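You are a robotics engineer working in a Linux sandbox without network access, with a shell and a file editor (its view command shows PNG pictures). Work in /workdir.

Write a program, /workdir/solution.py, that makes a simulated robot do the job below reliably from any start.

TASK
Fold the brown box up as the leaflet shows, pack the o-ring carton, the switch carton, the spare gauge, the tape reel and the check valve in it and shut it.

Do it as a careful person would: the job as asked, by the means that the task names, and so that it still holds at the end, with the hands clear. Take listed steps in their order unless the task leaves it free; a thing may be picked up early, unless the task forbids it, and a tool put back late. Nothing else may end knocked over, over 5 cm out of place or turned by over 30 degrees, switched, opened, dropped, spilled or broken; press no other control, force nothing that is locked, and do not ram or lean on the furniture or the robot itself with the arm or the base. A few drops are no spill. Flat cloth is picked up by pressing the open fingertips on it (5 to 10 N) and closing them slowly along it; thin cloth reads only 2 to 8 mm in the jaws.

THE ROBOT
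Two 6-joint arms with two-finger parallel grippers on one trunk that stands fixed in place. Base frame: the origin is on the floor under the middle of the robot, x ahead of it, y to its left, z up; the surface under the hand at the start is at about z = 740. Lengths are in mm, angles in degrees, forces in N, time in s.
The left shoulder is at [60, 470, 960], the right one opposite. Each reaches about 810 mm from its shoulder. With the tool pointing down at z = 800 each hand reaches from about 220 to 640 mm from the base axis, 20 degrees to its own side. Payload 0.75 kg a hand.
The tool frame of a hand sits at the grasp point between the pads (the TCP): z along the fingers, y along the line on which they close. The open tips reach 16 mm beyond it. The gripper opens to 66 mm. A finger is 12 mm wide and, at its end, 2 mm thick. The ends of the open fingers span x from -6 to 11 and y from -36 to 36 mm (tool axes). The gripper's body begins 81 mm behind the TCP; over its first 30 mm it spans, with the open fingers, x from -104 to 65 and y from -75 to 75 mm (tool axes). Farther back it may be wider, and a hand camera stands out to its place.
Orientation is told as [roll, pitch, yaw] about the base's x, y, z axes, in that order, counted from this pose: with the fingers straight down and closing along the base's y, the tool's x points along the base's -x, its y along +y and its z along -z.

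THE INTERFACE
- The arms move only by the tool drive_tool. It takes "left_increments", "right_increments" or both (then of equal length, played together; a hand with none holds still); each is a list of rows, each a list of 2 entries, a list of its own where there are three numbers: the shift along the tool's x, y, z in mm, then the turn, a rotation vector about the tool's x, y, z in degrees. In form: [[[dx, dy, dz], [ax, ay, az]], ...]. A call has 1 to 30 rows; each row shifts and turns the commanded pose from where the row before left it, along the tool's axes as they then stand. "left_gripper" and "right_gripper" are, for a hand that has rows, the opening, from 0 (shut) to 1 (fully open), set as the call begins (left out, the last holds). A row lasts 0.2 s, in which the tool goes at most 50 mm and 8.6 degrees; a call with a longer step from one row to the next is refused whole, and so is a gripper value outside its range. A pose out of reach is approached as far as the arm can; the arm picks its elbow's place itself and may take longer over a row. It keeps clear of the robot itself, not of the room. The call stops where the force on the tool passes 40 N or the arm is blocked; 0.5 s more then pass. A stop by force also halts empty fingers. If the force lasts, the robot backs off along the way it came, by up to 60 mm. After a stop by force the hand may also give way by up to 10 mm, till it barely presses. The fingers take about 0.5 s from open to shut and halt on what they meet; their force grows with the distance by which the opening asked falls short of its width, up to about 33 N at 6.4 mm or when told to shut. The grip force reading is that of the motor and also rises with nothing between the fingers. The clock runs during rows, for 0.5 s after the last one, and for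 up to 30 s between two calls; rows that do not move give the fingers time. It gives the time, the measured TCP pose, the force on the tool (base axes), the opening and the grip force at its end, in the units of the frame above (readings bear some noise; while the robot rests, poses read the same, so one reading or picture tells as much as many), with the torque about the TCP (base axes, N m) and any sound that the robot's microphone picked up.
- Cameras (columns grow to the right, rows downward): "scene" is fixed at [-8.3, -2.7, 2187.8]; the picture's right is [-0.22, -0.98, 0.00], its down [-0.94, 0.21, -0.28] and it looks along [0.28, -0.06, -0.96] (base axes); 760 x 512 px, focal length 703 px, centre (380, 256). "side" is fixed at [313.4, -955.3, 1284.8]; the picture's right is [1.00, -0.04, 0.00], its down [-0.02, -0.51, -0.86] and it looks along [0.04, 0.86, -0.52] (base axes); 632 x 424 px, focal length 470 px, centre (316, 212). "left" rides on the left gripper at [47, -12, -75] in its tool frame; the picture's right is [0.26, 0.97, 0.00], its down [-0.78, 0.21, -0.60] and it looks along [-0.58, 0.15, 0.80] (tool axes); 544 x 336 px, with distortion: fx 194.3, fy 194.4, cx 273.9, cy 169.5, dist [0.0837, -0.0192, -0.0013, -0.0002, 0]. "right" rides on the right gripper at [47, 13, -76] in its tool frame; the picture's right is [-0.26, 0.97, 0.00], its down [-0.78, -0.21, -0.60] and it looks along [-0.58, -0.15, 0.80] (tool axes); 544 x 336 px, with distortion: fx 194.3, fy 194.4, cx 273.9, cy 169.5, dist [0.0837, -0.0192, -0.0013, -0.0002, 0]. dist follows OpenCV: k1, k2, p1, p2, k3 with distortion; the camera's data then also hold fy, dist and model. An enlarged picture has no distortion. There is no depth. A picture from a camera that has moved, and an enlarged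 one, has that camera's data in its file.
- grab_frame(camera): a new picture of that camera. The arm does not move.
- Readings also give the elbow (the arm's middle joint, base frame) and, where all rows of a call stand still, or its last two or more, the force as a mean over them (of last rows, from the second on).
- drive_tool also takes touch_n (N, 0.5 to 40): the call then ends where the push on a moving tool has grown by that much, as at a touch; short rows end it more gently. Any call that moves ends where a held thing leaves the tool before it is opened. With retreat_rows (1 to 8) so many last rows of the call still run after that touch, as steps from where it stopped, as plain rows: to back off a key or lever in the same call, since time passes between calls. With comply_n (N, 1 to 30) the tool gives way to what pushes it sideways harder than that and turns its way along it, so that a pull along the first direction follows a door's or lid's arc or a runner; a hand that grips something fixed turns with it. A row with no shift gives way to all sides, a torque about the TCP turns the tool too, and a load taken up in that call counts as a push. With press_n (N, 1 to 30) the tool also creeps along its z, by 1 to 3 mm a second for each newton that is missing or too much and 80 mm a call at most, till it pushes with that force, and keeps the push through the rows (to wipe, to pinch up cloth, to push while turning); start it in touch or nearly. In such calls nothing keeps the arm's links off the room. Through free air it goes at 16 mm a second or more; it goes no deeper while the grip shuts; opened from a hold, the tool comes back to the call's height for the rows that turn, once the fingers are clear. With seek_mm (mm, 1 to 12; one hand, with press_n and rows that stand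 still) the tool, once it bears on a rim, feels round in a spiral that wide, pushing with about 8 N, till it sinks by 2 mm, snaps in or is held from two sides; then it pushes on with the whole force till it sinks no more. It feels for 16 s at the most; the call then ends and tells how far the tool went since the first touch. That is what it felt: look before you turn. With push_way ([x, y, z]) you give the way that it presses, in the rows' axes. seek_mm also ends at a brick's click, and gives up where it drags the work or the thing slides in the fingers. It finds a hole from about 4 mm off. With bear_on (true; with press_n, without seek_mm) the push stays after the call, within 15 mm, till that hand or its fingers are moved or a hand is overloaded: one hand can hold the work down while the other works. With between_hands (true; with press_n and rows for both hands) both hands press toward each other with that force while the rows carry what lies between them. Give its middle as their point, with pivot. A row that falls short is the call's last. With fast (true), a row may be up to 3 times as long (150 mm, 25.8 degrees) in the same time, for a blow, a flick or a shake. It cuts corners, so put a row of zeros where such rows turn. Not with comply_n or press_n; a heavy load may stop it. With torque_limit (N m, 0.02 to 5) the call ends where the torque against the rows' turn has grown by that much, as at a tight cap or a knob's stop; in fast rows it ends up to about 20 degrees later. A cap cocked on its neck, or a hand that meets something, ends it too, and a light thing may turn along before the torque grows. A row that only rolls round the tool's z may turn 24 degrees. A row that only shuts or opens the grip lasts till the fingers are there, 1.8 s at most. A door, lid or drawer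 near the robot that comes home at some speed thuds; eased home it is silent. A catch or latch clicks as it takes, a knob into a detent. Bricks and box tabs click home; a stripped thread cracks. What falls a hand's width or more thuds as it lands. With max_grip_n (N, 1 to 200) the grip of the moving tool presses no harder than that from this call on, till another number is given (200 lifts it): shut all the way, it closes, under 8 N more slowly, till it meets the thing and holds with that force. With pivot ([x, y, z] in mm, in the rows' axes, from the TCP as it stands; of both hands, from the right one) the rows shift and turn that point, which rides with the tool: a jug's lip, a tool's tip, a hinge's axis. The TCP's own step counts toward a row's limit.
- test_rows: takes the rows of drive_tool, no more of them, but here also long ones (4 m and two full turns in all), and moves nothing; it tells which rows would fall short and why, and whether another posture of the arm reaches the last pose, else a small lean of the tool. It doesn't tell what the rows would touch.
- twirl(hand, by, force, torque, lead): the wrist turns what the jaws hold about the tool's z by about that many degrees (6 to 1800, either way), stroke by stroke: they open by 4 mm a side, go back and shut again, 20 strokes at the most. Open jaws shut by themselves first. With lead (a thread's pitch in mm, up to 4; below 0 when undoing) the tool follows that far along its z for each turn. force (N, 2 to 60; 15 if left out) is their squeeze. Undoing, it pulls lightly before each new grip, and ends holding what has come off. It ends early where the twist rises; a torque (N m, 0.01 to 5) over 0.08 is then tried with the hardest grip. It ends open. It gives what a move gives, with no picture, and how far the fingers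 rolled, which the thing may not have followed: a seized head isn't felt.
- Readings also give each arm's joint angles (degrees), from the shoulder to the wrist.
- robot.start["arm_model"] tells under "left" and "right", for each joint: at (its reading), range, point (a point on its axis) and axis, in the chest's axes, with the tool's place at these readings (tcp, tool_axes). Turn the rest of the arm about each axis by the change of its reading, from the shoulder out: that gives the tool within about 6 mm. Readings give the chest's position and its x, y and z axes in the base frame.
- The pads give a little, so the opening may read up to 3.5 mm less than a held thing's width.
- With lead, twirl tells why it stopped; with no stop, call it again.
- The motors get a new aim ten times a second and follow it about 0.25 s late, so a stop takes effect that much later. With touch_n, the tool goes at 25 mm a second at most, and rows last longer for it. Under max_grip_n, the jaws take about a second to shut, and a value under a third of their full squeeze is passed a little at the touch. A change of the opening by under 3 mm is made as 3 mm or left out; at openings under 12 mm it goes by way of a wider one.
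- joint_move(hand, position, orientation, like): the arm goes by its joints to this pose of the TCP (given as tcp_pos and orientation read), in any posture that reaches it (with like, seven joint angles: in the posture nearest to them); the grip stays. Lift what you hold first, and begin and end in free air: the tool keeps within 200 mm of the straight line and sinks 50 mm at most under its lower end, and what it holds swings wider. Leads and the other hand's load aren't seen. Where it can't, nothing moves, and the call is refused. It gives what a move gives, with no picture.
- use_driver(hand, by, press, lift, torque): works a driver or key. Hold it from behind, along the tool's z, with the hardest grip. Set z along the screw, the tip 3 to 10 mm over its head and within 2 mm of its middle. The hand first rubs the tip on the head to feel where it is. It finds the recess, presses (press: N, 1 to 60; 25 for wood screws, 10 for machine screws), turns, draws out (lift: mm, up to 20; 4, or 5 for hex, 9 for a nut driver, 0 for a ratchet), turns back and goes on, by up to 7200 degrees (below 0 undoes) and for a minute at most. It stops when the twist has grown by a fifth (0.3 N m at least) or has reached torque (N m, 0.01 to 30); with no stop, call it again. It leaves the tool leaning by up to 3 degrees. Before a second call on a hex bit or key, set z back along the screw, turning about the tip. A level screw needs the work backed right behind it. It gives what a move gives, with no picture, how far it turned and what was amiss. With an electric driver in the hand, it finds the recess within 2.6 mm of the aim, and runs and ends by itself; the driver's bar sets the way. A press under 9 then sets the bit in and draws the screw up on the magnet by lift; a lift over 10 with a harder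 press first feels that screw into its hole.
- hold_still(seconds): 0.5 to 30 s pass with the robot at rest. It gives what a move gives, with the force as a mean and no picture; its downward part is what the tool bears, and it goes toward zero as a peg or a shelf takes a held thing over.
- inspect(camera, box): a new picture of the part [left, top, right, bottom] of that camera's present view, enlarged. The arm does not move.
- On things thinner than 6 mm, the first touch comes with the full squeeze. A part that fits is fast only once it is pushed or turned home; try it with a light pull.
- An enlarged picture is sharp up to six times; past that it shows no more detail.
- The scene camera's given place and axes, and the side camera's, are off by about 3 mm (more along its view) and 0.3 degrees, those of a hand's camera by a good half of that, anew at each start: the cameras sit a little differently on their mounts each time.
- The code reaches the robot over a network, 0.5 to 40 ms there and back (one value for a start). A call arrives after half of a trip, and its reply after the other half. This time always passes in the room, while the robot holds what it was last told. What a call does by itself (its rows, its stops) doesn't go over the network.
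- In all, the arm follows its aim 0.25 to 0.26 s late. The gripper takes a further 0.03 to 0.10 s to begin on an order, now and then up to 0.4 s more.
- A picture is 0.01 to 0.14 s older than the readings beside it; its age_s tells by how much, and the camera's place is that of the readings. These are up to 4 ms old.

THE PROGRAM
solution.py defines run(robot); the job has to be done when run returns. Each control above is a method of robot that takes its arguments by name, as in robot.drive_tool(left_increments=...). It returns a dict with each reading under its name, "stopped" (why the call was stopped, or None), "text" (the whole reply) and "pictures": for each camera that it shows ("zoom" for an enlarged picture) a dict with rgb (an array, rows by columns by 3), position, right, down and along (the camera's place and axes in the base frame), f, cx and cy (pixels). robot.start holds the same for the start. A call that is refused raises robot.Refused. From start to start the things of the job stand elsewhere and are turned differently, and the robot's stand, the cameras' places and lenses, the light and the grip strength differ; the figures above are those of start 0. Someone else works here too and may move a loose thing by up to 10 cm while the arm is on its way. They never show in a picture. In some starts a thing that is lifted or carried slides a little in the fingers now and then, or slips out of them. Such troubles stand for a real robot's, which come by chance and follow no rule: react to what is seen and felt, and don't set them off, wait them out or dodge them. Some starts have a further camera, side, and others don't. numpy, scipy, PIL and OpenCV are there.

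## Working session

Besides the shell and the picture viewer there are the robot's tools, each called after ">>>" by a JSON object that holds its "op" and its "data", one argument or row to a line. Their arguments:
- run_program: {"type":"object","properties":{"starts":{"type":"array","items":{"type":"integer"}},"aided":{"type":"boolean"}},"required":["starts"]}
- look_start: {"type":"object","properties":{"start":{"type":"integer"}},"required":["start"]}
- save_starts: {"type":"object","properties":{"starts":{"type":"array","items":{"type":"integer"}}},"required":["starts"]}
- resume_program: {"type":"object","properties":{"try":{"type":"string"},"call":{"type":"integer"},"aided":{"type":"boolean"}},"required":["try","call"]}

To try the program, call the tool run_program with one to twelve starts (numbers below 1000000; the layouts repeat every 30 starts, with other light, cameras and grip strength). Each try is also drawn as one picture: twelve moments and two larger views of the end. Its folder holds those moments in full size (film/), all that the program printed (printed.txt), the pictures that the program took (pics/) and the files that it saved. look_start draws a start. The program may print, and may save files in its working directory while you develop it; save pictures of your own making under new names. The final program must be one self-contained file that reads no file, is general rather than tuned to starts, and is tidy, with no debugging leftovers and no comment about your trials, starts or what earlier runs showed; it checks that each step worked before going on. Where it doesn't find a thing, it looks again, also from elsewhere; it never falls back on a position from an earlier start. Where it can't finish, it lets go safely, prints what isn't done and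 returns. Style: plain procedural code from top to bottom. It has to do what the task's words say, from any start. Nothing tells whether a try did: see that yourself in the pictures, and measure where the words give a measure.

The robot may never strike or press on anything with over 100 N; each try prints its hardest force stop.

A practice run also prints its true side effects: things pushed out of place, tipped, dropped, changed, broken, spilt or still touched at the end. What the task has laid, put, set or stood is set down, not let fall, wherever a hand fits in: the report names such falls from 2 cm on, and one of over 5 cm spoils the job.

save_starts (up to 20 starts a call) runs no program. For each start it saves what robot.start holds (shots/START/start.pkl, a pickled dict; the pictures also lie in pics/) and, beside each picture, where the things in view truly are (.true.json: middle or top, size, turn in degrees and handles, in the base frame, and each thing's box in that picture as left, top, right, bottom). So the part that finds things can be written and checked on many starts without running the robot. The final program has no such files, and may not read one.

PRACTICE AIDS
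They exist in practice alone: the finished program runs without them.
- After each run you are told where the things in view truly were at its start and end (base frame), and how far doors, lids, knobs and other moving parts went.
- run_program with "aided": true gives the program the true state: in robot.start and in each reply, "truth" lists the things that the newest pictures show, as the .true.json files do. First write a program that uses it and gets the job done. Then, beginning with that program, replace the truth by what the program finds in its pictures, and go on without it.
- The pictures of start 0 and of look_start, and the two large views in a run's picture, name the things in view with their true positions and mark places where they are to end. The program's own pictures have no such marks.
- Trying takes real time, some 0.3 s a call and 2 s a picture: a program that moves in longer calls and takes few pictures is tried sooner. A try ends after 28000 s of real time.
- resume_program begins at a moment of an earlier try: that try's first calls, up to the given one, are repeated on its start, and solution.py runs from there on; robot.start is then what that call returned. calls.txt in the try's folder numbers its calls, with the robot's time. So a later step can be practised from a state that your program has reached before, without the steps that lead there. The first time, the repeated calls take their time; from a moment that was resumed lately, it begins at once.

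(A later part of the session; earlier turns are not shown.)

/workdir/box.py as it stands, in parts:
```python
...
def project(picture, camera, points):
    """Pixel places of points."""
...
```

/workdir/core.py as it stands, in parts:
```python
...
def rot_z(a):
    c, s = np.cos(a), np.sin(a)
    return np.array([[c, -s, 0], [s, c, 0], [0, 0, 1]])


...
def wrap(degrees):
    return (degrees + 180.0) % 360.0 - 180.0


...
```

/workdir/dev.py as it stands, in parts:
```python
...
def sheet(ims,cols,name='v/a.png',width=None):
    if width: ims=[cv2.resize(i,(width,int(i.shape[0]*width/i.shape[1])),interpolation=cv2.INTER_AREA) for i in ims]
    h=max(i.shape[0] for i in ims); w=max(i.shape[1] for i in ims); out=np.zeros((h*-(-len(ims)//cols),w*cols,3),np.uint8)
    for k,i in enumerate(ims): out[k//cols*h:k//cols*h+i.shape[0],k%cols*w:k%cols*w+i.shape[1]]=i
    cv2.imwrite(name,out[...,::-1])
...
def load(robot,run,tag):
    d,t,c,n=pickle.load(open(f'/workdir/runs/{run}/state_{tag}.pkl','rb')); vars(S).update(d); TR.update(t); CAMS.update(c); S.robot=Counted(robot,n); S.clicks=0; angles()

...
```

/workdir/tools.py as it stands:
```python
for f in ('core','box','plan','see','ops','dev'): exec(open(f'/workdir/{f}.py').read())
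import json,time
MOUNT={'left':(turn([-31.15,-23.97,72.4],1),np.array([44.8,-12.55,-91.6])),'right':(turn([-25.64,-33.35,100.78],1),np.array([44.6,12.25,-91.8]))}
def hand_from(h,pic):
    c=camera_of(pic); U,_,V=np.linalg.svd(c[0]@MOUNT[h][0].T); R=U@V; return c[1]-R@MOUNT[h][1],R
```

>>> {"op": "run_program", "data": {
  "starts": [0,4,7,8,13,17,18],
  "aided": true
}}

```text
start 0: the program ran to its end; ended at 108 s after 57 calls; force stops 0; side effects: none; picture: runs/052_start0/film.png
truly, at the start (base frame, mm): brown box middle [333.0, 23.0, 741.0], turned -176.0 degrees; o-ring carton middle [360.0, 293.0, 750.0], turned -36.0 degrees; brown box inside top [334.0, 21.0, 743.0], turned -176.0 degrees; switch carton middle [650.0, -234.0, 750.0], turned 8.0 degrees; spare gauge middle [391.0, -499.0, 751.0], turned -63.0 degrees; tape reel middle [291.0, 381.0, 748.0], turned -154.0 degrees; check valve middle [244.0, -366.0, 750.0], turned -82.0 degrees; brown box lid middle [349.0, -198.0, 741.0], turned to 0.0 degrees (shut 90.0, open 0.0); brown box back wall middle [342.0, -90.0, 741.0], turned to -0.0 degrees (shut 90.0, open 0.0); brown box right lid wing middle [232.0, -210.0, 741.0], turned to 0.0 degrees (shut 90.0, open 0.0); brown box right back ear middle [214.0, -98.0, 741.0], turned to 0.0 degrees (shut 90.0, open 0.0); brown box right side middle [206.0, 14.0, 741.0], turned to 0.0 degrees (shut 90.0, open 0.0); brown box front wall middle [325.0, 136.0, 741.0], turned to -0.0 degrees (shut 90.0, open 0.0); brown box right front ear middle [198.0, 126.0, 741.0], turned to -0.0 degrees (shut 90.0, open 0.0); brown box wall top middle [323.0, 166.0, 741.0], turned to -0.0 degrees (shut 90.0, open 0.0); brown box lid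 flap middle [357.0, -301.0, 741.0], turned to 0.0 degrees (shut 90.0, open 0.0)
truly, at the end (base frame, mm): brown box middle [333.0, 23.0, 741.0], turned -176.0 degrees; o-ring carton middle [360.0, 293.0, 750.0], turned -36.0 degrees; brown box inside top [334.0, 21.0, 743.0], turned -176.0 degrees; switch carton middle [650.0, -234.0, 750.0], turned 8.0 degrees; spare gauge middle [391.0, -499.0, 751.0], turned -63.0 degrees; tape reel middle [291.0, 381.0, 748.0], turned -154.0 degrees; check valve middle [244.0, -366.0, 750.0], turned -82.0 degrees; brown box lid flap middle [357.0, -301.0, 741.0], turned to 0.0 degrees (shut 90.0, open 0.0); brown box right lid wing middle [232.0, -210.0, 741.0], turned to 0.0 degrees (shut 90.0, open 0.0); brown box inner wall middle [321.0, 195.0, 741.0], turned to -0.0 degrees (shut 90.0, open 0.0); brown box lid middle [349.0, -198.0, 741.0], turned to 0.0 degrees (shut 90.0, open 0.0); brown box wall top middle [323.0, 166.0, 741.0], turned to -0.0 degrees (shut 90.0, open 0.0); brown box front wall middle [325.0, 136.0, 741.0], turned to -0.0 degrees (shut 90.0, open 0.0); brown box right back ear middle [214.0, -98.0, 741.0], turned to 0.0 degrees (shut 90.0, open 0.0); brown box right front ear middle [198.0, 126.0, 741.0], turned to -0.0 degrees (shut 90.0, open 0.0); brown box left lid wing middle [467.0, -193.0, 741.0], turned to 0.0 degrees (shut 90.0, open 0.0)
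truly, parts that move: brown box lid turns from 90 (shut) to 0 (open) degrees: 0 at the start, 0 to 0 on the way, 0 at the end; brown box back wall turns from 90 (shut) to 0 (open) degrees: -0 at the start, -0 to -0 on the way, -0 at the end; brown box right lid wing turns from 90 (shut) to 0 (open) degrees: 0 at the start, 0 to 0 on the way, 0 at the end; brown box right back ear turns from 90 (shut) to 0 (open) degrees: 0 at the start, 0 to 0 on the way, 0 at the end; brown box right side turns from 90 (shut) to 0 (open) degrees: 0 at the start, 0 to 0 on the way, 0 at the end; brown box front wall turns from 90 (shut) to 0 (open) degrees: -0 at the start, -0 to -0 on the way, -0 at the end; brown box right front ear turns from 90 (shut) to 0 (open) degrees: -0 at the start, -0 to -0 on the way, -0 at the end; brown box wall top turns from 90 (shut) to 0 (open) degrees: -0 at the start, -0 to -0 on the way, -0 at the end
look01 s 326 [] err [-3.9 -3.2 -0.2] 
look02 llllllrrrrrr   err [12.9  0.   0.3] 
== saved cal at call 37

start 4: the program ran to its end; ended at 110 s after 57 calls; force stops 0; side effects: none; picture: runs/052_start4/film.png
truly, at the start (base frame, mm): brown box middle [456.0, -91.0, 741.0], turned 13.0 degrees; o-ring carton middle [393.0, 314.0, 750.0], turned 174.0 degrees; brown box inside top [455.0, -90.0, 743.0], turned 13.0 degrees; switch carton middle [631.0, -283.0, 750.0], turned -103.0 degrees; spare gauge middle [431.0, -486.0, 751.0], turned -89.0 degrees; tape reel middle [401.0, 428.0, 748.0], turned -18.0 degrees; check valve middle [556.0, -348.0, 750.0], turned 71.0 degrees; brown box wall top middle [487.0, -231.0, 741.0], turned to -0.0 degrees (shut 90.0, open 0.0); brown box inner wall middle [493.0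, -260.0, 741.0], turned to -0.0 degrees (shut 90.0, open 0.0); brown box front wall middle [480.0, -202.0, 741.0], turned to -0.0 degrees (shut 90.0, open 0.0); brown box left front ear middle [355.0, -229.0, 741.0], turned to -0.0 degrees (shut 90.0, open 0.0); brown box left lid wing middle [292.0, 102.0, 741.0], turned to 0.0 degrees (shut 90.0, open 0.0); brown box lid middle [407.0, 125.0, 741.0], turned to 0.0 degrees (shut 90.0, open 0.0); brown box left back ear middle [306.0, -10.0, 741.0], turned to 0.0 degrees (shut 90.0, open 0.0); brown box back wall middle [431.0, 19.0, 741.0], turned to -0.0 degrees (shut 90.0, open 0.0); brown box left side middle [330.0, -119.0, 741.0], turned to 0.0 degrees (shut 90.0, open 0.0)
truly, at the end (base frame, mm): brown box middle [456.0, -91.0, 741.0], turned 13.0 degrees; o-ring carton middle [393.0, 314.0, 750.0], turned 174.0 degrees; brown box inside top [455.0, -90.0, 743.0], turned 13.0 degrees; switch carton middle [631.0, -283.0, 750.0], turned -103.0 degrees; spare gauge middle [431.0, -486.0, 751.0], turned -89.0 degrees; tape reel middle [401.0, 428.0, 748.0], turned -18.0 degrees; check valve middle [556.0, -348.0, 750.0], turned 71.0 degrees; brown box inner wall middle [493.0, -260.0, 741.0], turned to -0.0 degrees (shut 90.0, open 0.0); brown box wall top middle [487.0, -231.0, 741.0], turned to -0.0 degrees (shut 90.0, open 0.0); brown box front wall middle [480.0, -202.0, 741.0], turned to -0.0 degrees (shut 90.0, open 0.0); brown box right front ear middle [605.0, -173.0, 741.0], turned to -0.0 degrees (shut 90.0, open 0.0); brown box lid flap middle [385.0, 226.0, 741.0], turned to 0.0 degrees (shut 90.0, open 0.0); brown box left front ear middle [355.0, -229.0, 741.0], turned to -0.0 degrees (shut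 90.0, open 0.0); brown box right side middle [581.0, -63.0, 741.0], turned to 0.0 degrees (shut 90.0, open 0.0); brown box right lid wing middle [521.0, 154.0, 741.0], turned to 0.0 degrees (shut 90.0, open 0.0); brown box lid middle [407.0, 125.0, 741.0], turned to 0.0 degrees (shut 90.0, open 0.0)
truly, parts that move: brown box wall top turns from 90 (shut) to 0 (open) degrees: -0 at the start, -0 to -0 on the way, -0 at the end; brown box inner wall turns from 90 (shut) to 0 (open) degrees: -0 at the start, -0 to -0 on the way, -0 at the end; brown box front wall turns from 90 (shut) to 0 (open) degrees: -0 at the start, -0 to -0 on the way, -0 at the end; brown box left front ear turns from 90 (shut) to 0 (open) degrees: -0 at the start, -0 to -0 on the way, -0 at the end; brown box left lid wing turns from 90 (shut) to 0 (open) degrees: 0 at the start, 0 to 0 on the way, 0 at the end; brown box lid turns from 90 (shut) to 0 (open) degrees: 0 at the start, 0 to 0 on the way, 0 at the end; brown box left back ear turns from 90 (shut) to 0 (open) degrees: 0 at the start, 0 to 0 on the way, 0 at the end; brown box back wall turns from 90 (shut) to 0 (open) degrees: -0 at the start, -0 to -0 on the way, -0 at the end
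look01 s 396 [] err [-2.5  3.5 -0.7] 
look02 llllllrrrrrr   err [ 2.6 -2.7 -0.6] 
== saved cal at call 37

start 7: the program ran to its end; ended at 117 s after 59 calls; force stops 0; side effects: none; picture: runs/052_start7/film.png
truly, at the start (base frame, mm): brown box middle [440.0, -68.0, 741.0], turned -3.0 degrees; o-ring carton middle [449.0, 460.0, 750.0], turned -163.0 degrees; brown box inside top [440.0, -66.0, 743.0], turned -3.0 degrees; switch carton middle [427.0, -452.0, 750.0], turned -115.0 degrees; spare gauge middle [295.0, -337.0, 751.0], turned 46.0 degrees; tape reel middle [330.0, 330.0, 748.0], turned 68.0 degrees; check valve middle [662.0, -264.0, 750.0], turned 117.0 degrees; brown box inner wall middle [432.0, -240.0, 741.0], turned to -0.0 degrees (shut 90.0, open 0.0); brown box wall top middle [433.0, -211.0, 741.0], turned to -0.0 degrees (shut 90.0, open 0.0); brown box front wall middle [435.0, -181.0, 741.0], turned to -0.0 degrees (shut 90.0, open 0.0); brown box left front ear middle [307.0, -174.0, 741.0], turned to -0.0 degrees (shut 90.0, open 0.0); brown box left back ear middle [318.0, 51.0, 741.0], turned to 0.0 degrees (shut 90.0, open 0.0); brown box left lid wing middle [334.0, 163.0, 741.0], turned to 0.0 degrees (shut 90.0, open 0.0); brown box right front ear middle [563.0, -187.0, 741.0], turned to -0.0 degrees (shut 90.0, open 0.0); brown box left side middle [312.0, -61.0, 741.0], turned to 0.0 degrees (shut 90.0, open 0.0); brown box back wall middle [446.0, 45.0, 741.0], turned to -0.0 degrees (shut 90.0, open 0.0)
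truly, at the end (base frame, mm): brown box middle [440.0, -68.0, 741.0], turned -3.0 degrees; o-ring carton middle [449.0, 460.0, 750.0], turned -163.0 degrees; brown box inside top [440.0, -66.0, 743.0], turned -3.0 degrees; switch carton middle [427.0, -452.0, 750.0], turned -115.0 degrees; spare gauge middle [295.0, -337.0, 751.0], turned 46.0 degrees; tape reel middle [330.0, 330.0, 748.0], turned 68.0 degrees; check valve middle [662.0, -264.0, 750.0], turned 117.0 degrees; brown box right front ear middle [563.0, -187.0, 741.0], turned to -0.0 degrees (shut 90.0, open 0.0); brown box lid flap middle [457.0, 257.0, 741.0], turned to 0.0 degrees (shut 90.0, open 0.0); brown box left lid wing middle [334.0, 163.0, 741.0], turned to 0.0 degrees (shut 90.0, open 0.0); brown box inner wall middle [432.0, -240.0, 741.0], turned to -0.0 degrees (shut 90.0, open 0.0); brown box wall top middle [433.0, -211.0, 741.0], turned to -0.0 degrees (shut 90.0, open 0.0); brown box right side middle [568.0, -74.0, 741.0], turned to 0.0 degrees (shut 90.0, open 0.0); brown box front wall middle [435.0, -181.0, 741.0], turned to -0.0 degrees (shut 90.0, open 0.0); brown box lid middle [451.0, 153.0, 741.0], turned to 0.0 degrees (shut 90.0, open 0.0); brown box left back ear middle [318.0, 51.0, 741.0], turned to 0.0 degrees (shut 90.0, open 0.0)
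truly, parts that move: brown box inner wall turns from 90 (shut) to 0 (open) degrees: -0 at the start, -0 to -0 on the way, -0 at the end; brown box wall top turns from 90 (shut) to 0 (open) degrees: -0 at the start, -0 to -0 on the way, -0 at the end; brown box front wall turns from 90 (shut) to 0 (open) degrees: -0 at the start, -0 to -0 on the way, -0 at the end; brown box left front ear turns from 90 (shut) to 0 (open) degrees: -0 at the start, -0 to -0 on the way, -0 at the end; brown box left back ear turns from 90 (shut) to 0 (open) degrees: 0 at the start, 0 to 0 on the way, 0 at the end; brown box left lid wing turns from 90 (shut) to 0 (open) degrees: 0 at the start, 0 to 0 on the way, 0 at the end; brown box right front ear turns from 90 (shut) to 0 (open) degrees: -0 at the start, -0 to -0 on the way, -0 at the end; brown box left side turns from 90 (shut) to 0 (open) degrees: 0 at the start, 0 to 0 on the way, 0 at the end
look01 s 295 [] err [2.3 1.1 0.1] 
look02 llllllrrrrrr   err [-2.5 -4.2 -0.6] 
== saved cal at call 37

start 8: the program ran to its end; ended at 108 s after 57 calls; force stops 0; side effects: none; picture: runs/052_start8/film.png
truly, at the start (base frame, mm): brown box middle [410.0, 28.0, 741.0], turned -167.0 degrees; o-ring carton middle [480.0, 500.0, 750.0], turned -36.0 degrees; brown box inside top [411.0, 27.0, 743.0], turned -167.0 degrees; switch carton middle [404.0, -388.0, 750.0], turned -22.0 degrees; spare gauge middle [311.0, -356.0, 751.0], turned -140.0 degrees; tape reel middle [558.0, 318.0, 748.0], turned -5.0 degrees; check valve middle [713.0, -228.0, 750.0], turned 176.0 degrees; brown box right lid wing middle [347.0, -217.0, 741.0], turned to 0.0 degrees (shut 90.0, open 0.0); brown box lid middle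 [460.0, -187.0, 741.0], turned to 0.0 degrees (shut 90.0, open 0.0); brown box front wall middle [385.0, 139.0, 741.0], turned to -0.0 degrees (shut 90.0, open 0.0); brown box right back ear middle [311.0, -110.0, 741.0], turned to 0.0 degrees (shut 90.0, open 0.0); brown box wall top middle [378.0, 168.0, 741.0], turned to -0.0 degrees (shut 90.0, open 0.0); brown box right front ear middle [260.0, 109.0, 741.0], turned to -0.0 degrees (shut 90.0, open 0.0); brown box inner wall middle [371.0, 196.0, 741.0], turned to -0.0 degrees (shut 90.0, open 0.0); brown box back wall middle [436.0, -82.0, 741.0], turned to -0.0 degrees (shut 90.0, open 0.0); brown box lid flap middle [484.0, -288.0, 741.0], turned to 0.0 degrees (shut 90.0, open 0.0)
truly, at the end (base frame, mm): brown box middle [410.0, 28.0, 741.0], turned -167.0 degrees; o-ring carton middle [480.0, 500.0, 750.0], turned -36.0 degrees; brown box inside top [411.0, 27.0, 743.0], turned -167.0 degrees; switch carton middle [404.0, -388.0, 750.0], turned -22.0 degrees; spare gauge middle [311.0, -356.0, 751.0], turned -140.0 degrees; tape reel middle [558.0, 318.0, 748.0], turned -5.0 degrees; check valve middle [713.0, -228.0, 750.0], turned 176.0 degrees; brown box left lid wing middle [576.0, -164.0, 741.0], turned to 0.0 degrees (shut 90.0, open 0.0); brown box left front ear middle [510.0, 167.0, 741.0], turned to -0.0 degrees (shut 90.0, open 0.0); brown box lid flap middle [484.0, -288.0, 741.0], turned to 0.0 degrees (shut 90.0, open 0.0); brown box lid middle [460.0, -187.0, 741.0], turned to 0.0 degrees (shut 90.0, open 0.0); brown box left back ear middle [561.0, -52.0, 741.0], turned to 0.0 degrees (shut 90.0, open 0.0); brown box inner wall middle [371.0, 196.0, 741.0], turned to -0.0 degrees (shut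 90.0, open 0.0); brown box wall top middle [378.0, 168.0, 741.0], turned to -0.0 degrees (shut 90.0, open 0.0); brown box front wall middle [385.0, 139.0, 741.0], turned to -0.0 degrees (shut 90.0, open 0.0); brown box left side middle [535.0, 57.0, 741.0], turned to 0.0 degrees (shut 90.0, open 0.0)
truly, parts that move: brown box right lid wing turns from 90 (shut) to 0 (open) degrees: 0 at the start, 0 to 0 on the way, 0 at the end; brown box lid turns from 90 (shut) to 0 (open) degrees: 0 at the start, 0 to 0 on the way, 0 at the end; brown box front wall turns from 90 (shut) to 0 (open) degrees: -0 at the start, -0 to -0 on the way, -0 at the end; brown box right back ear turns from 90 (shut) to 0 (open) degrees: 0 at the start, 0 to 0 on the way, 0 at the end; brown box wall top turns from 90 (shut) to 0 (open) degrees: -0 at the start, -0 to -0 on the way, -0 at the end; brown box right front ear turns from 90 (shut) to 0 (open) degrees: -0 at the start, -0 to -0 on the way, -0 at the end; brown box inner wall turns from 90 (shut) to 0 (open) degrees: -0 at the start, -0 to -0 on the way, -0 at the end; brown box back wall turns from 90 (shut) to 0 (open) degrees: -0 at the start, -0 to -0 on the way, -0 at the end
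look01 s 408 [] err [-0.7 -0.4  0.2] 
look02 llllllrrrrrr   err [-6.1 -0.7  0.1] 
== saved cal at call 37

start 13: the program ran to its end; ended at 110 s after 57 calls; force stops 0; side effects: none; picture: runs/052_start13/film.png
truly, at the start (base frame, mm): brown box middle [369.0, 112.0, 741.0], turned 176.0 degrees; o-ring carton middle [516.0, 391.0, 750.0], turned 110.0 degrees; brown box inside top [369.0, 110.0, 743.0], turned 176.0 degrees; switch carton middle [407.0, -316.0, 750.0], turned -80.0 degrees; spare gauge middle [224.0, -210.0, 751.0], turned 139.0 degrees; tape reel middle [424.0, 425.0, 748.0], turned 162.0 degrees; check valve middle [380.0, -427.0, 750.0], turned 49.0 degrees; brown box front wall middle [376.0, 225.0, 741.0], turned to -0.0 degrees (shut 90.0, open 0.0); brown box wall top middle [378.0, 255.0, 741.0], turned to -0.0 degrees (shut 90.0, open 0.0); brown box inner wall middle [380.0, 284.0, 741.0], turned to -0.0 degrees (shut 90.0, open 0.0); brown box lid middle [355.0, -109.0, 741.0], turned to 0.0 degrees (shut 90.0, open 0.0); brown box right front ear middle [248.0, 232.0, 741.0], turned to -0.0 degrees (shut 90.0, open 0.0); brown box lid flap middle [348.0, -212.0, 741.0], turned to 0.0 degrees (shut 90.0, open 0.0); brown box right lid wing middle [237.0, -105.0, 741.0], turned to 0.0 degrees (shut 90.0, open 0.0); brown box left front ear middle [504.0, 216.0, 741.0], turned to -0.0 degrees (shut 90.0, open 0.0); brown box back wall middle [362.0, -1.0, 741.0], turned to -0.0 degrees (shut 90.0, open 0.0)
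truly, at the end (base frame, mm): brown box middle [369.0, 112.0, 741.0], turned 176.0 degrees; o-ring carton middle [516.0, 391.0, 750.0], turned 110.0 degrees; brown box inside top [369.0, 110.0, 743.0], turned 176.0 degrees; switch carton middle [407.0, -316.0, 750.0], turned -80.0 degrees; spare gauge middle [224.0, -210.0, 751.0], turned 139.0 degrees; tape reel middle [424.0, 425.0, 748.0], turned 162.0 degrees; check valve middle [380.0, -427.0, 750.0], turned 49.0 degrees; brown box inner wall middle [380.0, 284.0, 741.0], turned to -0.0 degrees (shut 90.0, open 0.0); brown box wall top middle [378.0, 255.0, 741.0], turned to -0.0 degrees (shut 90.0, open 0.0); brown box front wall middle [376.0, 225.0, 741.0], turned to -0.0 degrees (shut 90.0, open 0.0); brown box lid flap middle [348.0, -212.0, 741.0], turned to 0.0 degrees (shut 90.0, open 0.0); brown box left front ear middle [504.0, 216.0, 741.0], turned to -0.0 degrees (shut 90.0, open 0.0); brown box right front ear middle [248.0, 232.0, 741.0], turned to -0.0 degrees (shut 90.0, open 0.0); brown box lid middle [355.0, -109.0, 741.0], turned to 0.0 degrees (shut 90.0, open 0.0); brown box left lid wing middle [472.0, -120.0, 741.0], turned to 0.0 degrees (shut 90.0, open 0.0); brown box left side middle [497.0, 104.0, 741.0], turned to 0.0 degrees (shut 90.0, open 0.0)
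truly, parts that move: brown box front wall turns from 90 (shut) to 0 (open) degrees: -0 at the start, -0 to -0 on the way, -0 at the end; brown box wall top turns from 90 (shut) to 0 (open) degrees: -0 at the start, -0 to -0 on the way, -0 at the end; brown box inner wall turns from 90 (shut) to 0 (open) degrees: -0 at the start, -0 to -0 on the way, -0 at the end; brown box lid turns from 90 (shut) to 0 (open) degrees: 0 at the start, 0 to 0 on the way, 0 at the end; brown box right front ear turns from 90 (shut) to 0 (open) degrees: -0 at the start, -0 to -0 on the way, -0 at the end; brown box lid flap turns from 90 (shut) to 0 (open) degrees: 0 at the start, 0 to 0 on the way, 0 at the end; brown box right lid wing turns from 90 (shut) to 0 (open) degrees: 0 at the start, 0 to 0 on the way, 0 at the end; brown box left front ear turns from 90 (shut) to 0 (open) degrees: -0 at the start, -0 to -0 on the way, -0 at the end
look01 s 400 [] err [-7.3 -4.6  0.3] 
look02 llllllrrrrrr   err [-0.6 -2.4  0.3] 
== saved cal at call 37

start 17: the program ran to its end; ended at 111 s after 57 calls; force stops 0; side effects: none; picture: runs/052_start17/film.png
truly, at the start (base frame, mm): brown box middle [480.0, 164.0, 741.0], turned 179.0 degrees; o-ring carton middle [484.0, 454.0, 750.0], turned -102.0 degrees; brown box inside top [480.0, 162.0, 743.0], turned 179.0 degrees; switch carton middle [330.0, -224.0, 750.0], turned 94.0 degrees; spare gauge middle [416.0, -424.0, 751.0], turned 128.0 degrees; tape reel middle [566.0, 473.0, 748.0], turned -101.0 degrees; check valve middle [666.0, -177.0, 750.0], turned -5.0 degrees; brown box right lid wing middle [356.0, -57.0, 741.0], turned to 0.0 degrees (shut 90.0, open 0.0); brown box right back ear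 middle [349.0, 55.0, 741.0], turned to 0.0 degrees (shut 90.0, open 0.0); brown box wall top middle [484.0, 307.0, 741.0], turned to -0.0 degrees (shut 90.0, open 0.0); brown box inner wall middle [484.0, 337.0, 741.0], turned to -0.0 degrees (shut 90.0, open 0.0); brown box right front ear middle [355.0, 280.0, 741.0], turned to -0.0 degrees (shut 90.0, open 0.0); brown box front wall middle [483.0, 277.0, 741.0], turned to -0.0 degrees (shut 90.0, open 0.0); brown box lid middle [474.0, -57.0, 741.0], turned to 0.0 degrees (shut 90.0, open 0.0); brown box right side middle [352.0, 167.0, 741.0], turned to 0.0 degrees (shut 90.0, open 0.0); brown box lid flap middle [471.0, -161.0, 741.0], turned to 0.0 degrees (shut 90.0, open 0.0)
truly, at the end (base frame, mm): brown box middle [480.0, 164.0, 741.0], turned 179.0 degrees; o-ring carton middle [484.0, 454.0, 750.0], turned -102.0 degrees; brown box inside top [480.0, 162.0, 743.0], turned 179.0 degrees; switch carton middle [330.0, -224.0, 750.0], turned 94.0 degrees; spare gauge middle [416.0, -424.0, 751.0], turned 128.0 degrees; tape reel middle [566.0, 473.0, 748.0], turned -101.0 degrees; check valve middle [666.0, -177.0, 750.0], turned -5.0 degrees; brown box left lid wing middle [592.0, -64.0, 741.0], turned to 0.0 degrees (shut 90.0, open 0.0); brown box lid flap middle [471.0, -161.0, 741.0], turned to 0.0 degrees (shut 90.0, open 0.0); brown box inner wall middle [484.0, 337.0, 741.0], turned to -0.0 degrees (shut 90.0, open 0.0); brown box wall top middle [484.0, 307.0, 741.0], turned to -0.0 degrees (shut 90.0, open 0.0); brown box lid middle [474.0, -57.0, 741.0], turned to 0.0 degrees (shut 90.0, open 0.0); brown box left front ear middle [611.0, 273.0, 741.0], turned to -0.0 degrees (shut 90.0, open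 0.0); brown box front wall middle [483.0, 277.0, 741.0], turned to -0.0 degrees (shut 90.0, open 0.0); brown box left back ear middle [605.0, 48.0, 741.0], turned to 0.0 degrees (shut 90.0, open 0.0); brown box back wall middle [477.0, 51.0, 741.0], turned to -0.0 degrees (shut 90.0, open 0.0)
truly, parts that move: brown box right lid wing turns from 90 (shut) to 0 (open) degrees: 0 at the start, 0 to 0 on the way, 0 at the end; brown box right back ear turns from 90 (shut) to 0 (open) degrees: 0 at the start, 0 to 0 on the way, 0 at the end; brown box wall top turns from 90 (shut) to 0 (open) degrees: -0 at the start, -0 to -0 on the way, -0 at the end; brown box inner wall turns from 90 (shut) to 0 (open) degrees: -0 at the start, -0 to -0 on the way, -0 at the end; brown box right front ear turns from 90 (shut) to 0 (open) degrees: -0 at the start, -0 to -0 on the way, -0 at the end; brown box front wall turns from 90 (shut) to 0 (open) degrees: -0 at the start, -0 to -0 on the way, -0 at the end; brown box lid turns from 90 (shut) to 0 (open) degrees: 0 at the start, 0 to 0 on the way, 0 at the end; brown box right side turns from 90 (shut) to 0 (open) degrees: 0 at the start, 0 to 0 on the way, 0 at the end
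look01 s 367 [] err [-1.2  2.2 -0.4] 
look02 llllllrrrrrr   err [ 1.7 -2.5 -0.4] 
== saved cal at call 37

start 18: the program ran to its end; ended at 106 s after 57 calls; force stops 0; side effects: none; picture: runs/052_start18/film.png
truly, at the start (base frame, mm): brown box middle [385.0, 21.0, 741.0], turned -160.0 degrees; o-ring carton middle [392.0, 438.0, 750.0], turned -21.0 degrees; brown box inside top [386.0, 19.0, 743.0], turned -160.0 degrees; switch carton middle [293.0, -360.0, 750.0], turned -111.0 degrees; spare gauge middle [458.0, -373.0, 751.0], turned 125.0 degrees; tape reel middle [360.0, 308.0, 748.0], turned 153.0 degrees; check valve middle [633.0, -291.0, 750.0], turned 135.0 degrees; brown box wall top middle [336.0, 155.0, 741.0], turned to -0.0 degrees (shut 90.0, open 0.0); brown box inner wall middle [326.0, 183.0, 741.0], turned to -0.0 degrees (shut 90.0, open 0.0); brown box front wall middle [346.0, 127.0, 741.0], turned to -0.0 degrees (shut 90.0, open 0.0); brown box right back ear middle [304.0, -129.0, 741.0], turned to 0.0 degrees (shut 90.0, open 0.0); brown box right front ear middle [226.0, 82.0, 741.0], turned to -0.0 degrees (shut 90.0, open 0.0); brown box right lid wing middle [353.0, -231.0, 741.0], turned to 0.0 degrees (shut 90.0, open 0.0); brown box left front ear middle [466.0, 171.0, 741.0], turned to -0.0 degrees (shut 90.0, open 0.0); brown box back wall middle [425.0, -85.0, 741.0], turned to -0.0 degrees (shut 90.0, open 0.0); brown box right side middle [265.0, -24.0, 741.0], turned to 0.0 degrees (shut 90.0, open 0.0)
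truly, at the end (base frame, mm): brown box middle [385.0, 21.0, 741.0], turned -160.0 degrees; o-ring carton middle [392.0, 438.0, 750.0], turned -21.0 degrees; brown box inside top [386.0, 19.0, 743.0], turned -160.0 degrees; switch carton middle [293.0, -360.0, 750.0], turned -111.0 degrees; spare gauge middle [458.0, -373.0, 751.0], turned 125.0 degrees; tape reel middle [360.0, 308.0, 748.0], turned 153.0 degrees; check valve middle [633.0, -291.0, 750.0], turned 135.0 degrees; brown box lid flap middle [498.0, -284.0, 741.0], turned to 0.0 degrees (shut 90.0, open 0.0); brown box inner wall middle [326.0, 183.0, 741.0], turned to -0.0 degrees (shut 90.0, open 0.0); brown box wall top middle [336.0, 155.0, 741.0], turned to -0.0 degrees (shut 90.0, open 0.0); brown box left lid wing middle [573.0, -149.0, 741.0], turned to 0.0 degrees (shut 90.0, open 0.0); brown box left front ear middle [466.0, 171.0, 741.0], turned to -0.0 degrees (shut 90.0, open 0.0); brown box front wall middle [346.0, 127.0, 741.0], turned to -0.0 degrees (shut 90.0, open 0.0); brown box lid middle [462.0, -187.0, 741.0], turned to 0.0 degrees (shut 90.0, open 0.0); brown box right lid wing middle [353.0, -231.0, 741.0], turned to 0.0 degrees (shut 90.0, open 0.0); brown box right front ear middle [226.0, 82.0, 741.0], turned to -0.0 degrees (shut 90.0, open 0.0)
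truly, parts that move: brown box wall top turns from 90 (shut) to 0 (open) degrees: -0 at the start, -0 to -0 on the way, -0 at the end; brown box inner wall turns from 90 (shut) to 0 (open) degrees: -0 at the start, -0 to -0 on the way, -0 at the end; brown box front wall turns from 90 (shut) to 0 (open) degrees: -0 at the start, -0 to -0 on the way, -0 at the end; brown box right back ear turns from 90 (shut) to 0 (open) degrees: 0 at the start, 0 to 0 on the way, 0 at the end; brown box right front ear turns from 90 (shut) to 0 (open) degrees: -0 at the start, -0 to -0 on the way, -0 at the end; brown box right lid wing turns from 90 (shut) to 0 (open) degrees: 0 at the start, 0 to 0 on the way, 0 at the end; brown box left front ear turns from 90 (shut) to 0 (open) degrees: -0 at the start, -0 to -0 on the way, -0 at the end; brown box back wall turns from 90 (shut) to 0 (open) degrees: -0 at the start, -0 to -0 on the way, -0 at the end
look01 s 439 [] err [2.7 8.  0.4] 
look02 llllllrrrrrr   err [0.9 0.7 0.4] 
== saved cal at call 37
```

```bash
cd /workdir; cat > t9.py <<'E'
exec(open('/workdir/tools.py').read())
ims=[];full=[]
for s in (0,4,7,8,13,17,18):
    d=pickle.load(open(f'runs/052_start{s}/data.pkl','rb')); full.append(d['full'].picture['rgb'])
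    if s in (0,7,13,18):
        for n,v in d['zoom'].items():
            im=v.picture['rgb']; h,w=im.shape[:2]; ims.append(cv2.resize(im[h//2-130:h//2+130,w//2-170:w//2+170],(380,290)))
    if s in (0,13):
        for n,v in d['hand'].items(): ims.append(cv2.resize(v.picture['rgb'][20:310,80:460],(380,290)))
    print(s,[v.picture['rgb'].shape for v in d['zoom'].values()][:1],d['full'].picture['f'],d['full'].camera[1])
sheet(ims,5,'v/a.png'); sheet(full[:6],3,'v/b.png',620)
E
python3 t9.py
```

```text
0 [(512, 760, 3)] 703.4 [  -3.2   -3.8 2181. ]
4 [(512, 760, 3)] 418.2 [ 401.7  -82.4 1874.6]
7 [(512, 760, 3)] 615.6 [  42.2   38.8 1831.6]
8 [(512, 760, 3)] 703.4 [  26.7  -97.3 2205.6]
13 [(512, 760, 3)] 607.6 [ 203.5   77.3 1863.3]
17 [(512, 760, 3)] 591.3 [ 505.5 -130.4 1878.4]
18 [(512, 760, 3)] 697.4 [  97.2 -109.3 1777.1]
```

View /workdir/v/a.png

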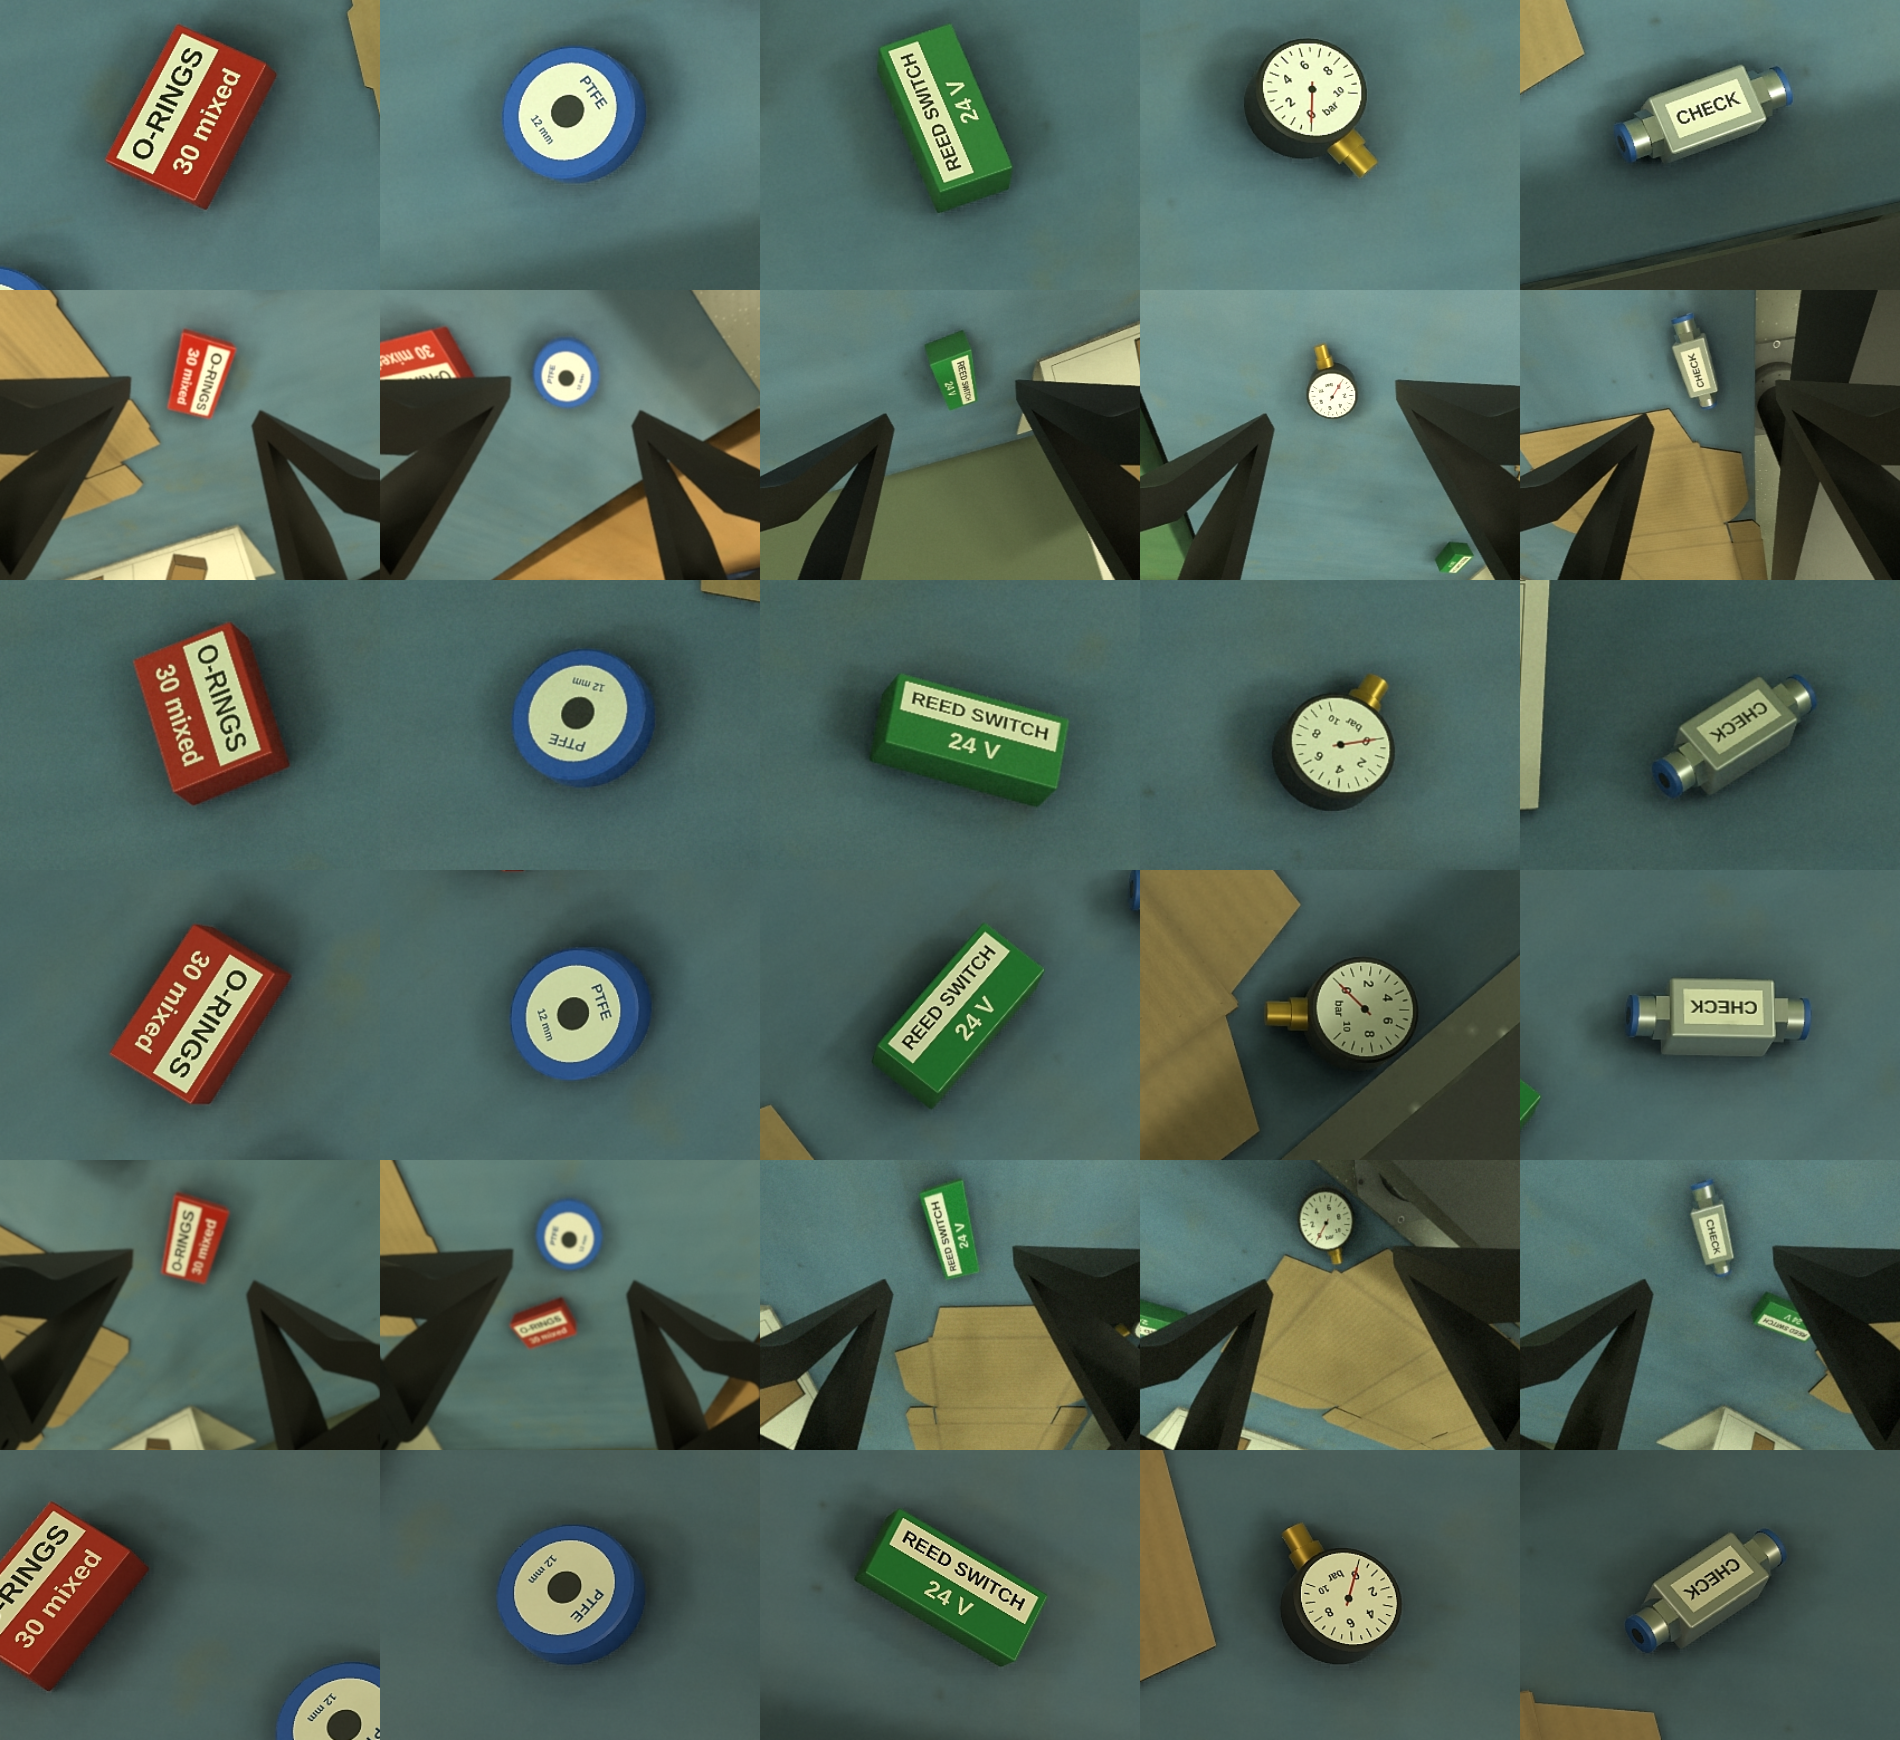

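View /workdir/v/b.png

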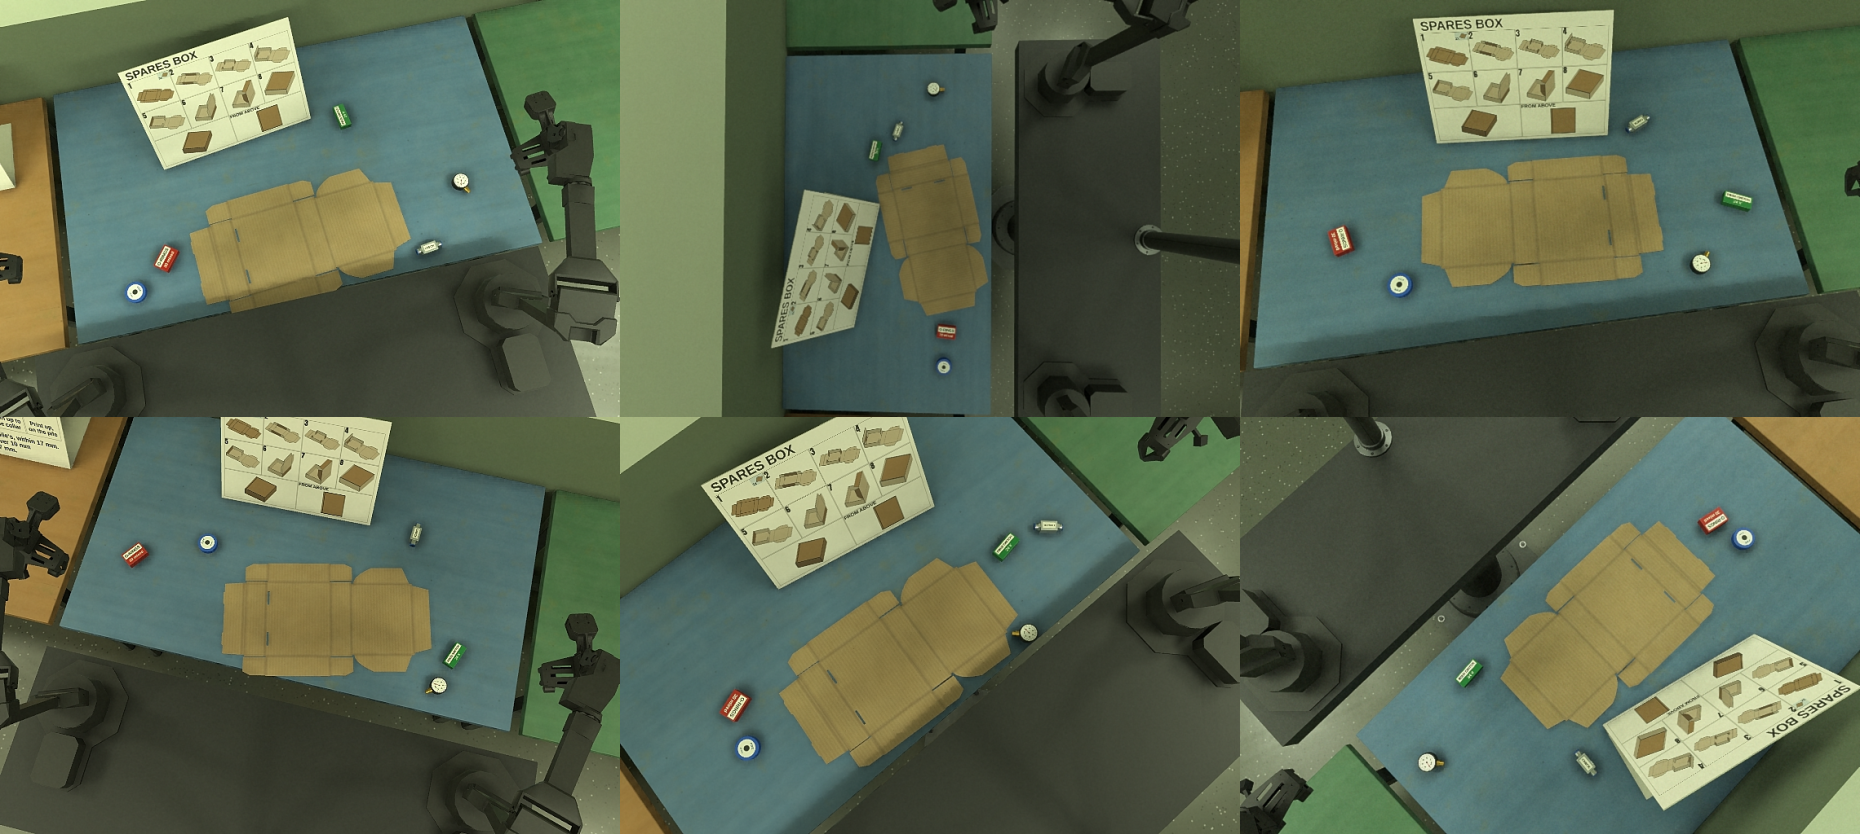

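```bash
cd /workdir; cat > t9.py <<'E'
exec(open('/workdir/tools.py').read())
H={'o-ring carton':20,'tape reel':17,'switch carton':20,'spare gauge':22,'check valve':20}
ims=[]
for s in (17,7):
  d=pickle.load(open(f'runs/052_start{s}/data.pkl','rb')); b=d['truth']['brown box']; B=d['box']
  for n,v in d['zoom'].items():
    t=d['truth'][n]; dy=np.radians(wrap(B['yaw']-b['yaw'])); c=rot_z(dy)@(np.array(t['centre'])-b['centre'])+[B['x'],B['y'],0]; c[2]=740+H[n]
    g=np.stack([*np.meshgrid(np.arange(-45,45,.25),np.arange(45,-45,-.25)),np.zeros((360,360))],-1).reshape(-1,3)@rot_z(np.radians(t['yaw'])+dy).T+c
    im=cv2.remap(v.picture['rgb'],project(v.picture,v.camera,g).reshape(360,360,2).astype(np.float32),None,cv2.INTER_LINEAR)
    if s==17: print(n,t['size'],[im[180-int(4*y),180+int(4*x)].tolist() for x,y in ((0,0),(-22,10),(-24,-12),(0,21),(0,-25),(31,0),(40,40),(12,0))])
    im[20::40,::4]=255; im[::4,20::40]=255; ims.append(im)
sheet(ims,5,'v/a.png')
E
python3 t9.py
```

```text
o-ring carton [60.0, 40.0, 20.0] [[209, 218, 172], [212, 221, 176], [158, 65, 48], [17, 27, 24], [70, 95, 91], [112, 42, 28], [72, 96, 93], [210, 221, 171]]
tape reel [52.0, 52.0, 17.0] [[57, 63, 52], [47, 78, 111], [68, 92, 95], [56, 91, 144], [56, 94, 146], [21, 47, 84], [76, 104, 102], [201, 213, 169]]
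switch carton [65.0, 30.0, 20.0] [[49, 55, 29], [51, 102, 67], [37, 115, 51], [71, 96, 95], [24, 37, 34], [51, 116, 56], [76, 104, 103], [51, 56, 30]]
spare gauge [42.0, 57.0, 22.0] [[213, 226, 181], [43, 56, 48], [59, 80, 79], [57, 63, 44], [164, 141, 49], [77, 103, 102], [84, 115, 111], [214, 224, 182]]
check valve [68.0, 24.0, 20.0] [[178, 190, 147], [58, 76, 70], [50, 69, 68], [46, 65, 62], [56, 77, 76], [147, 162, 128], [59, 84, 81], [180, 191, 146]]
```

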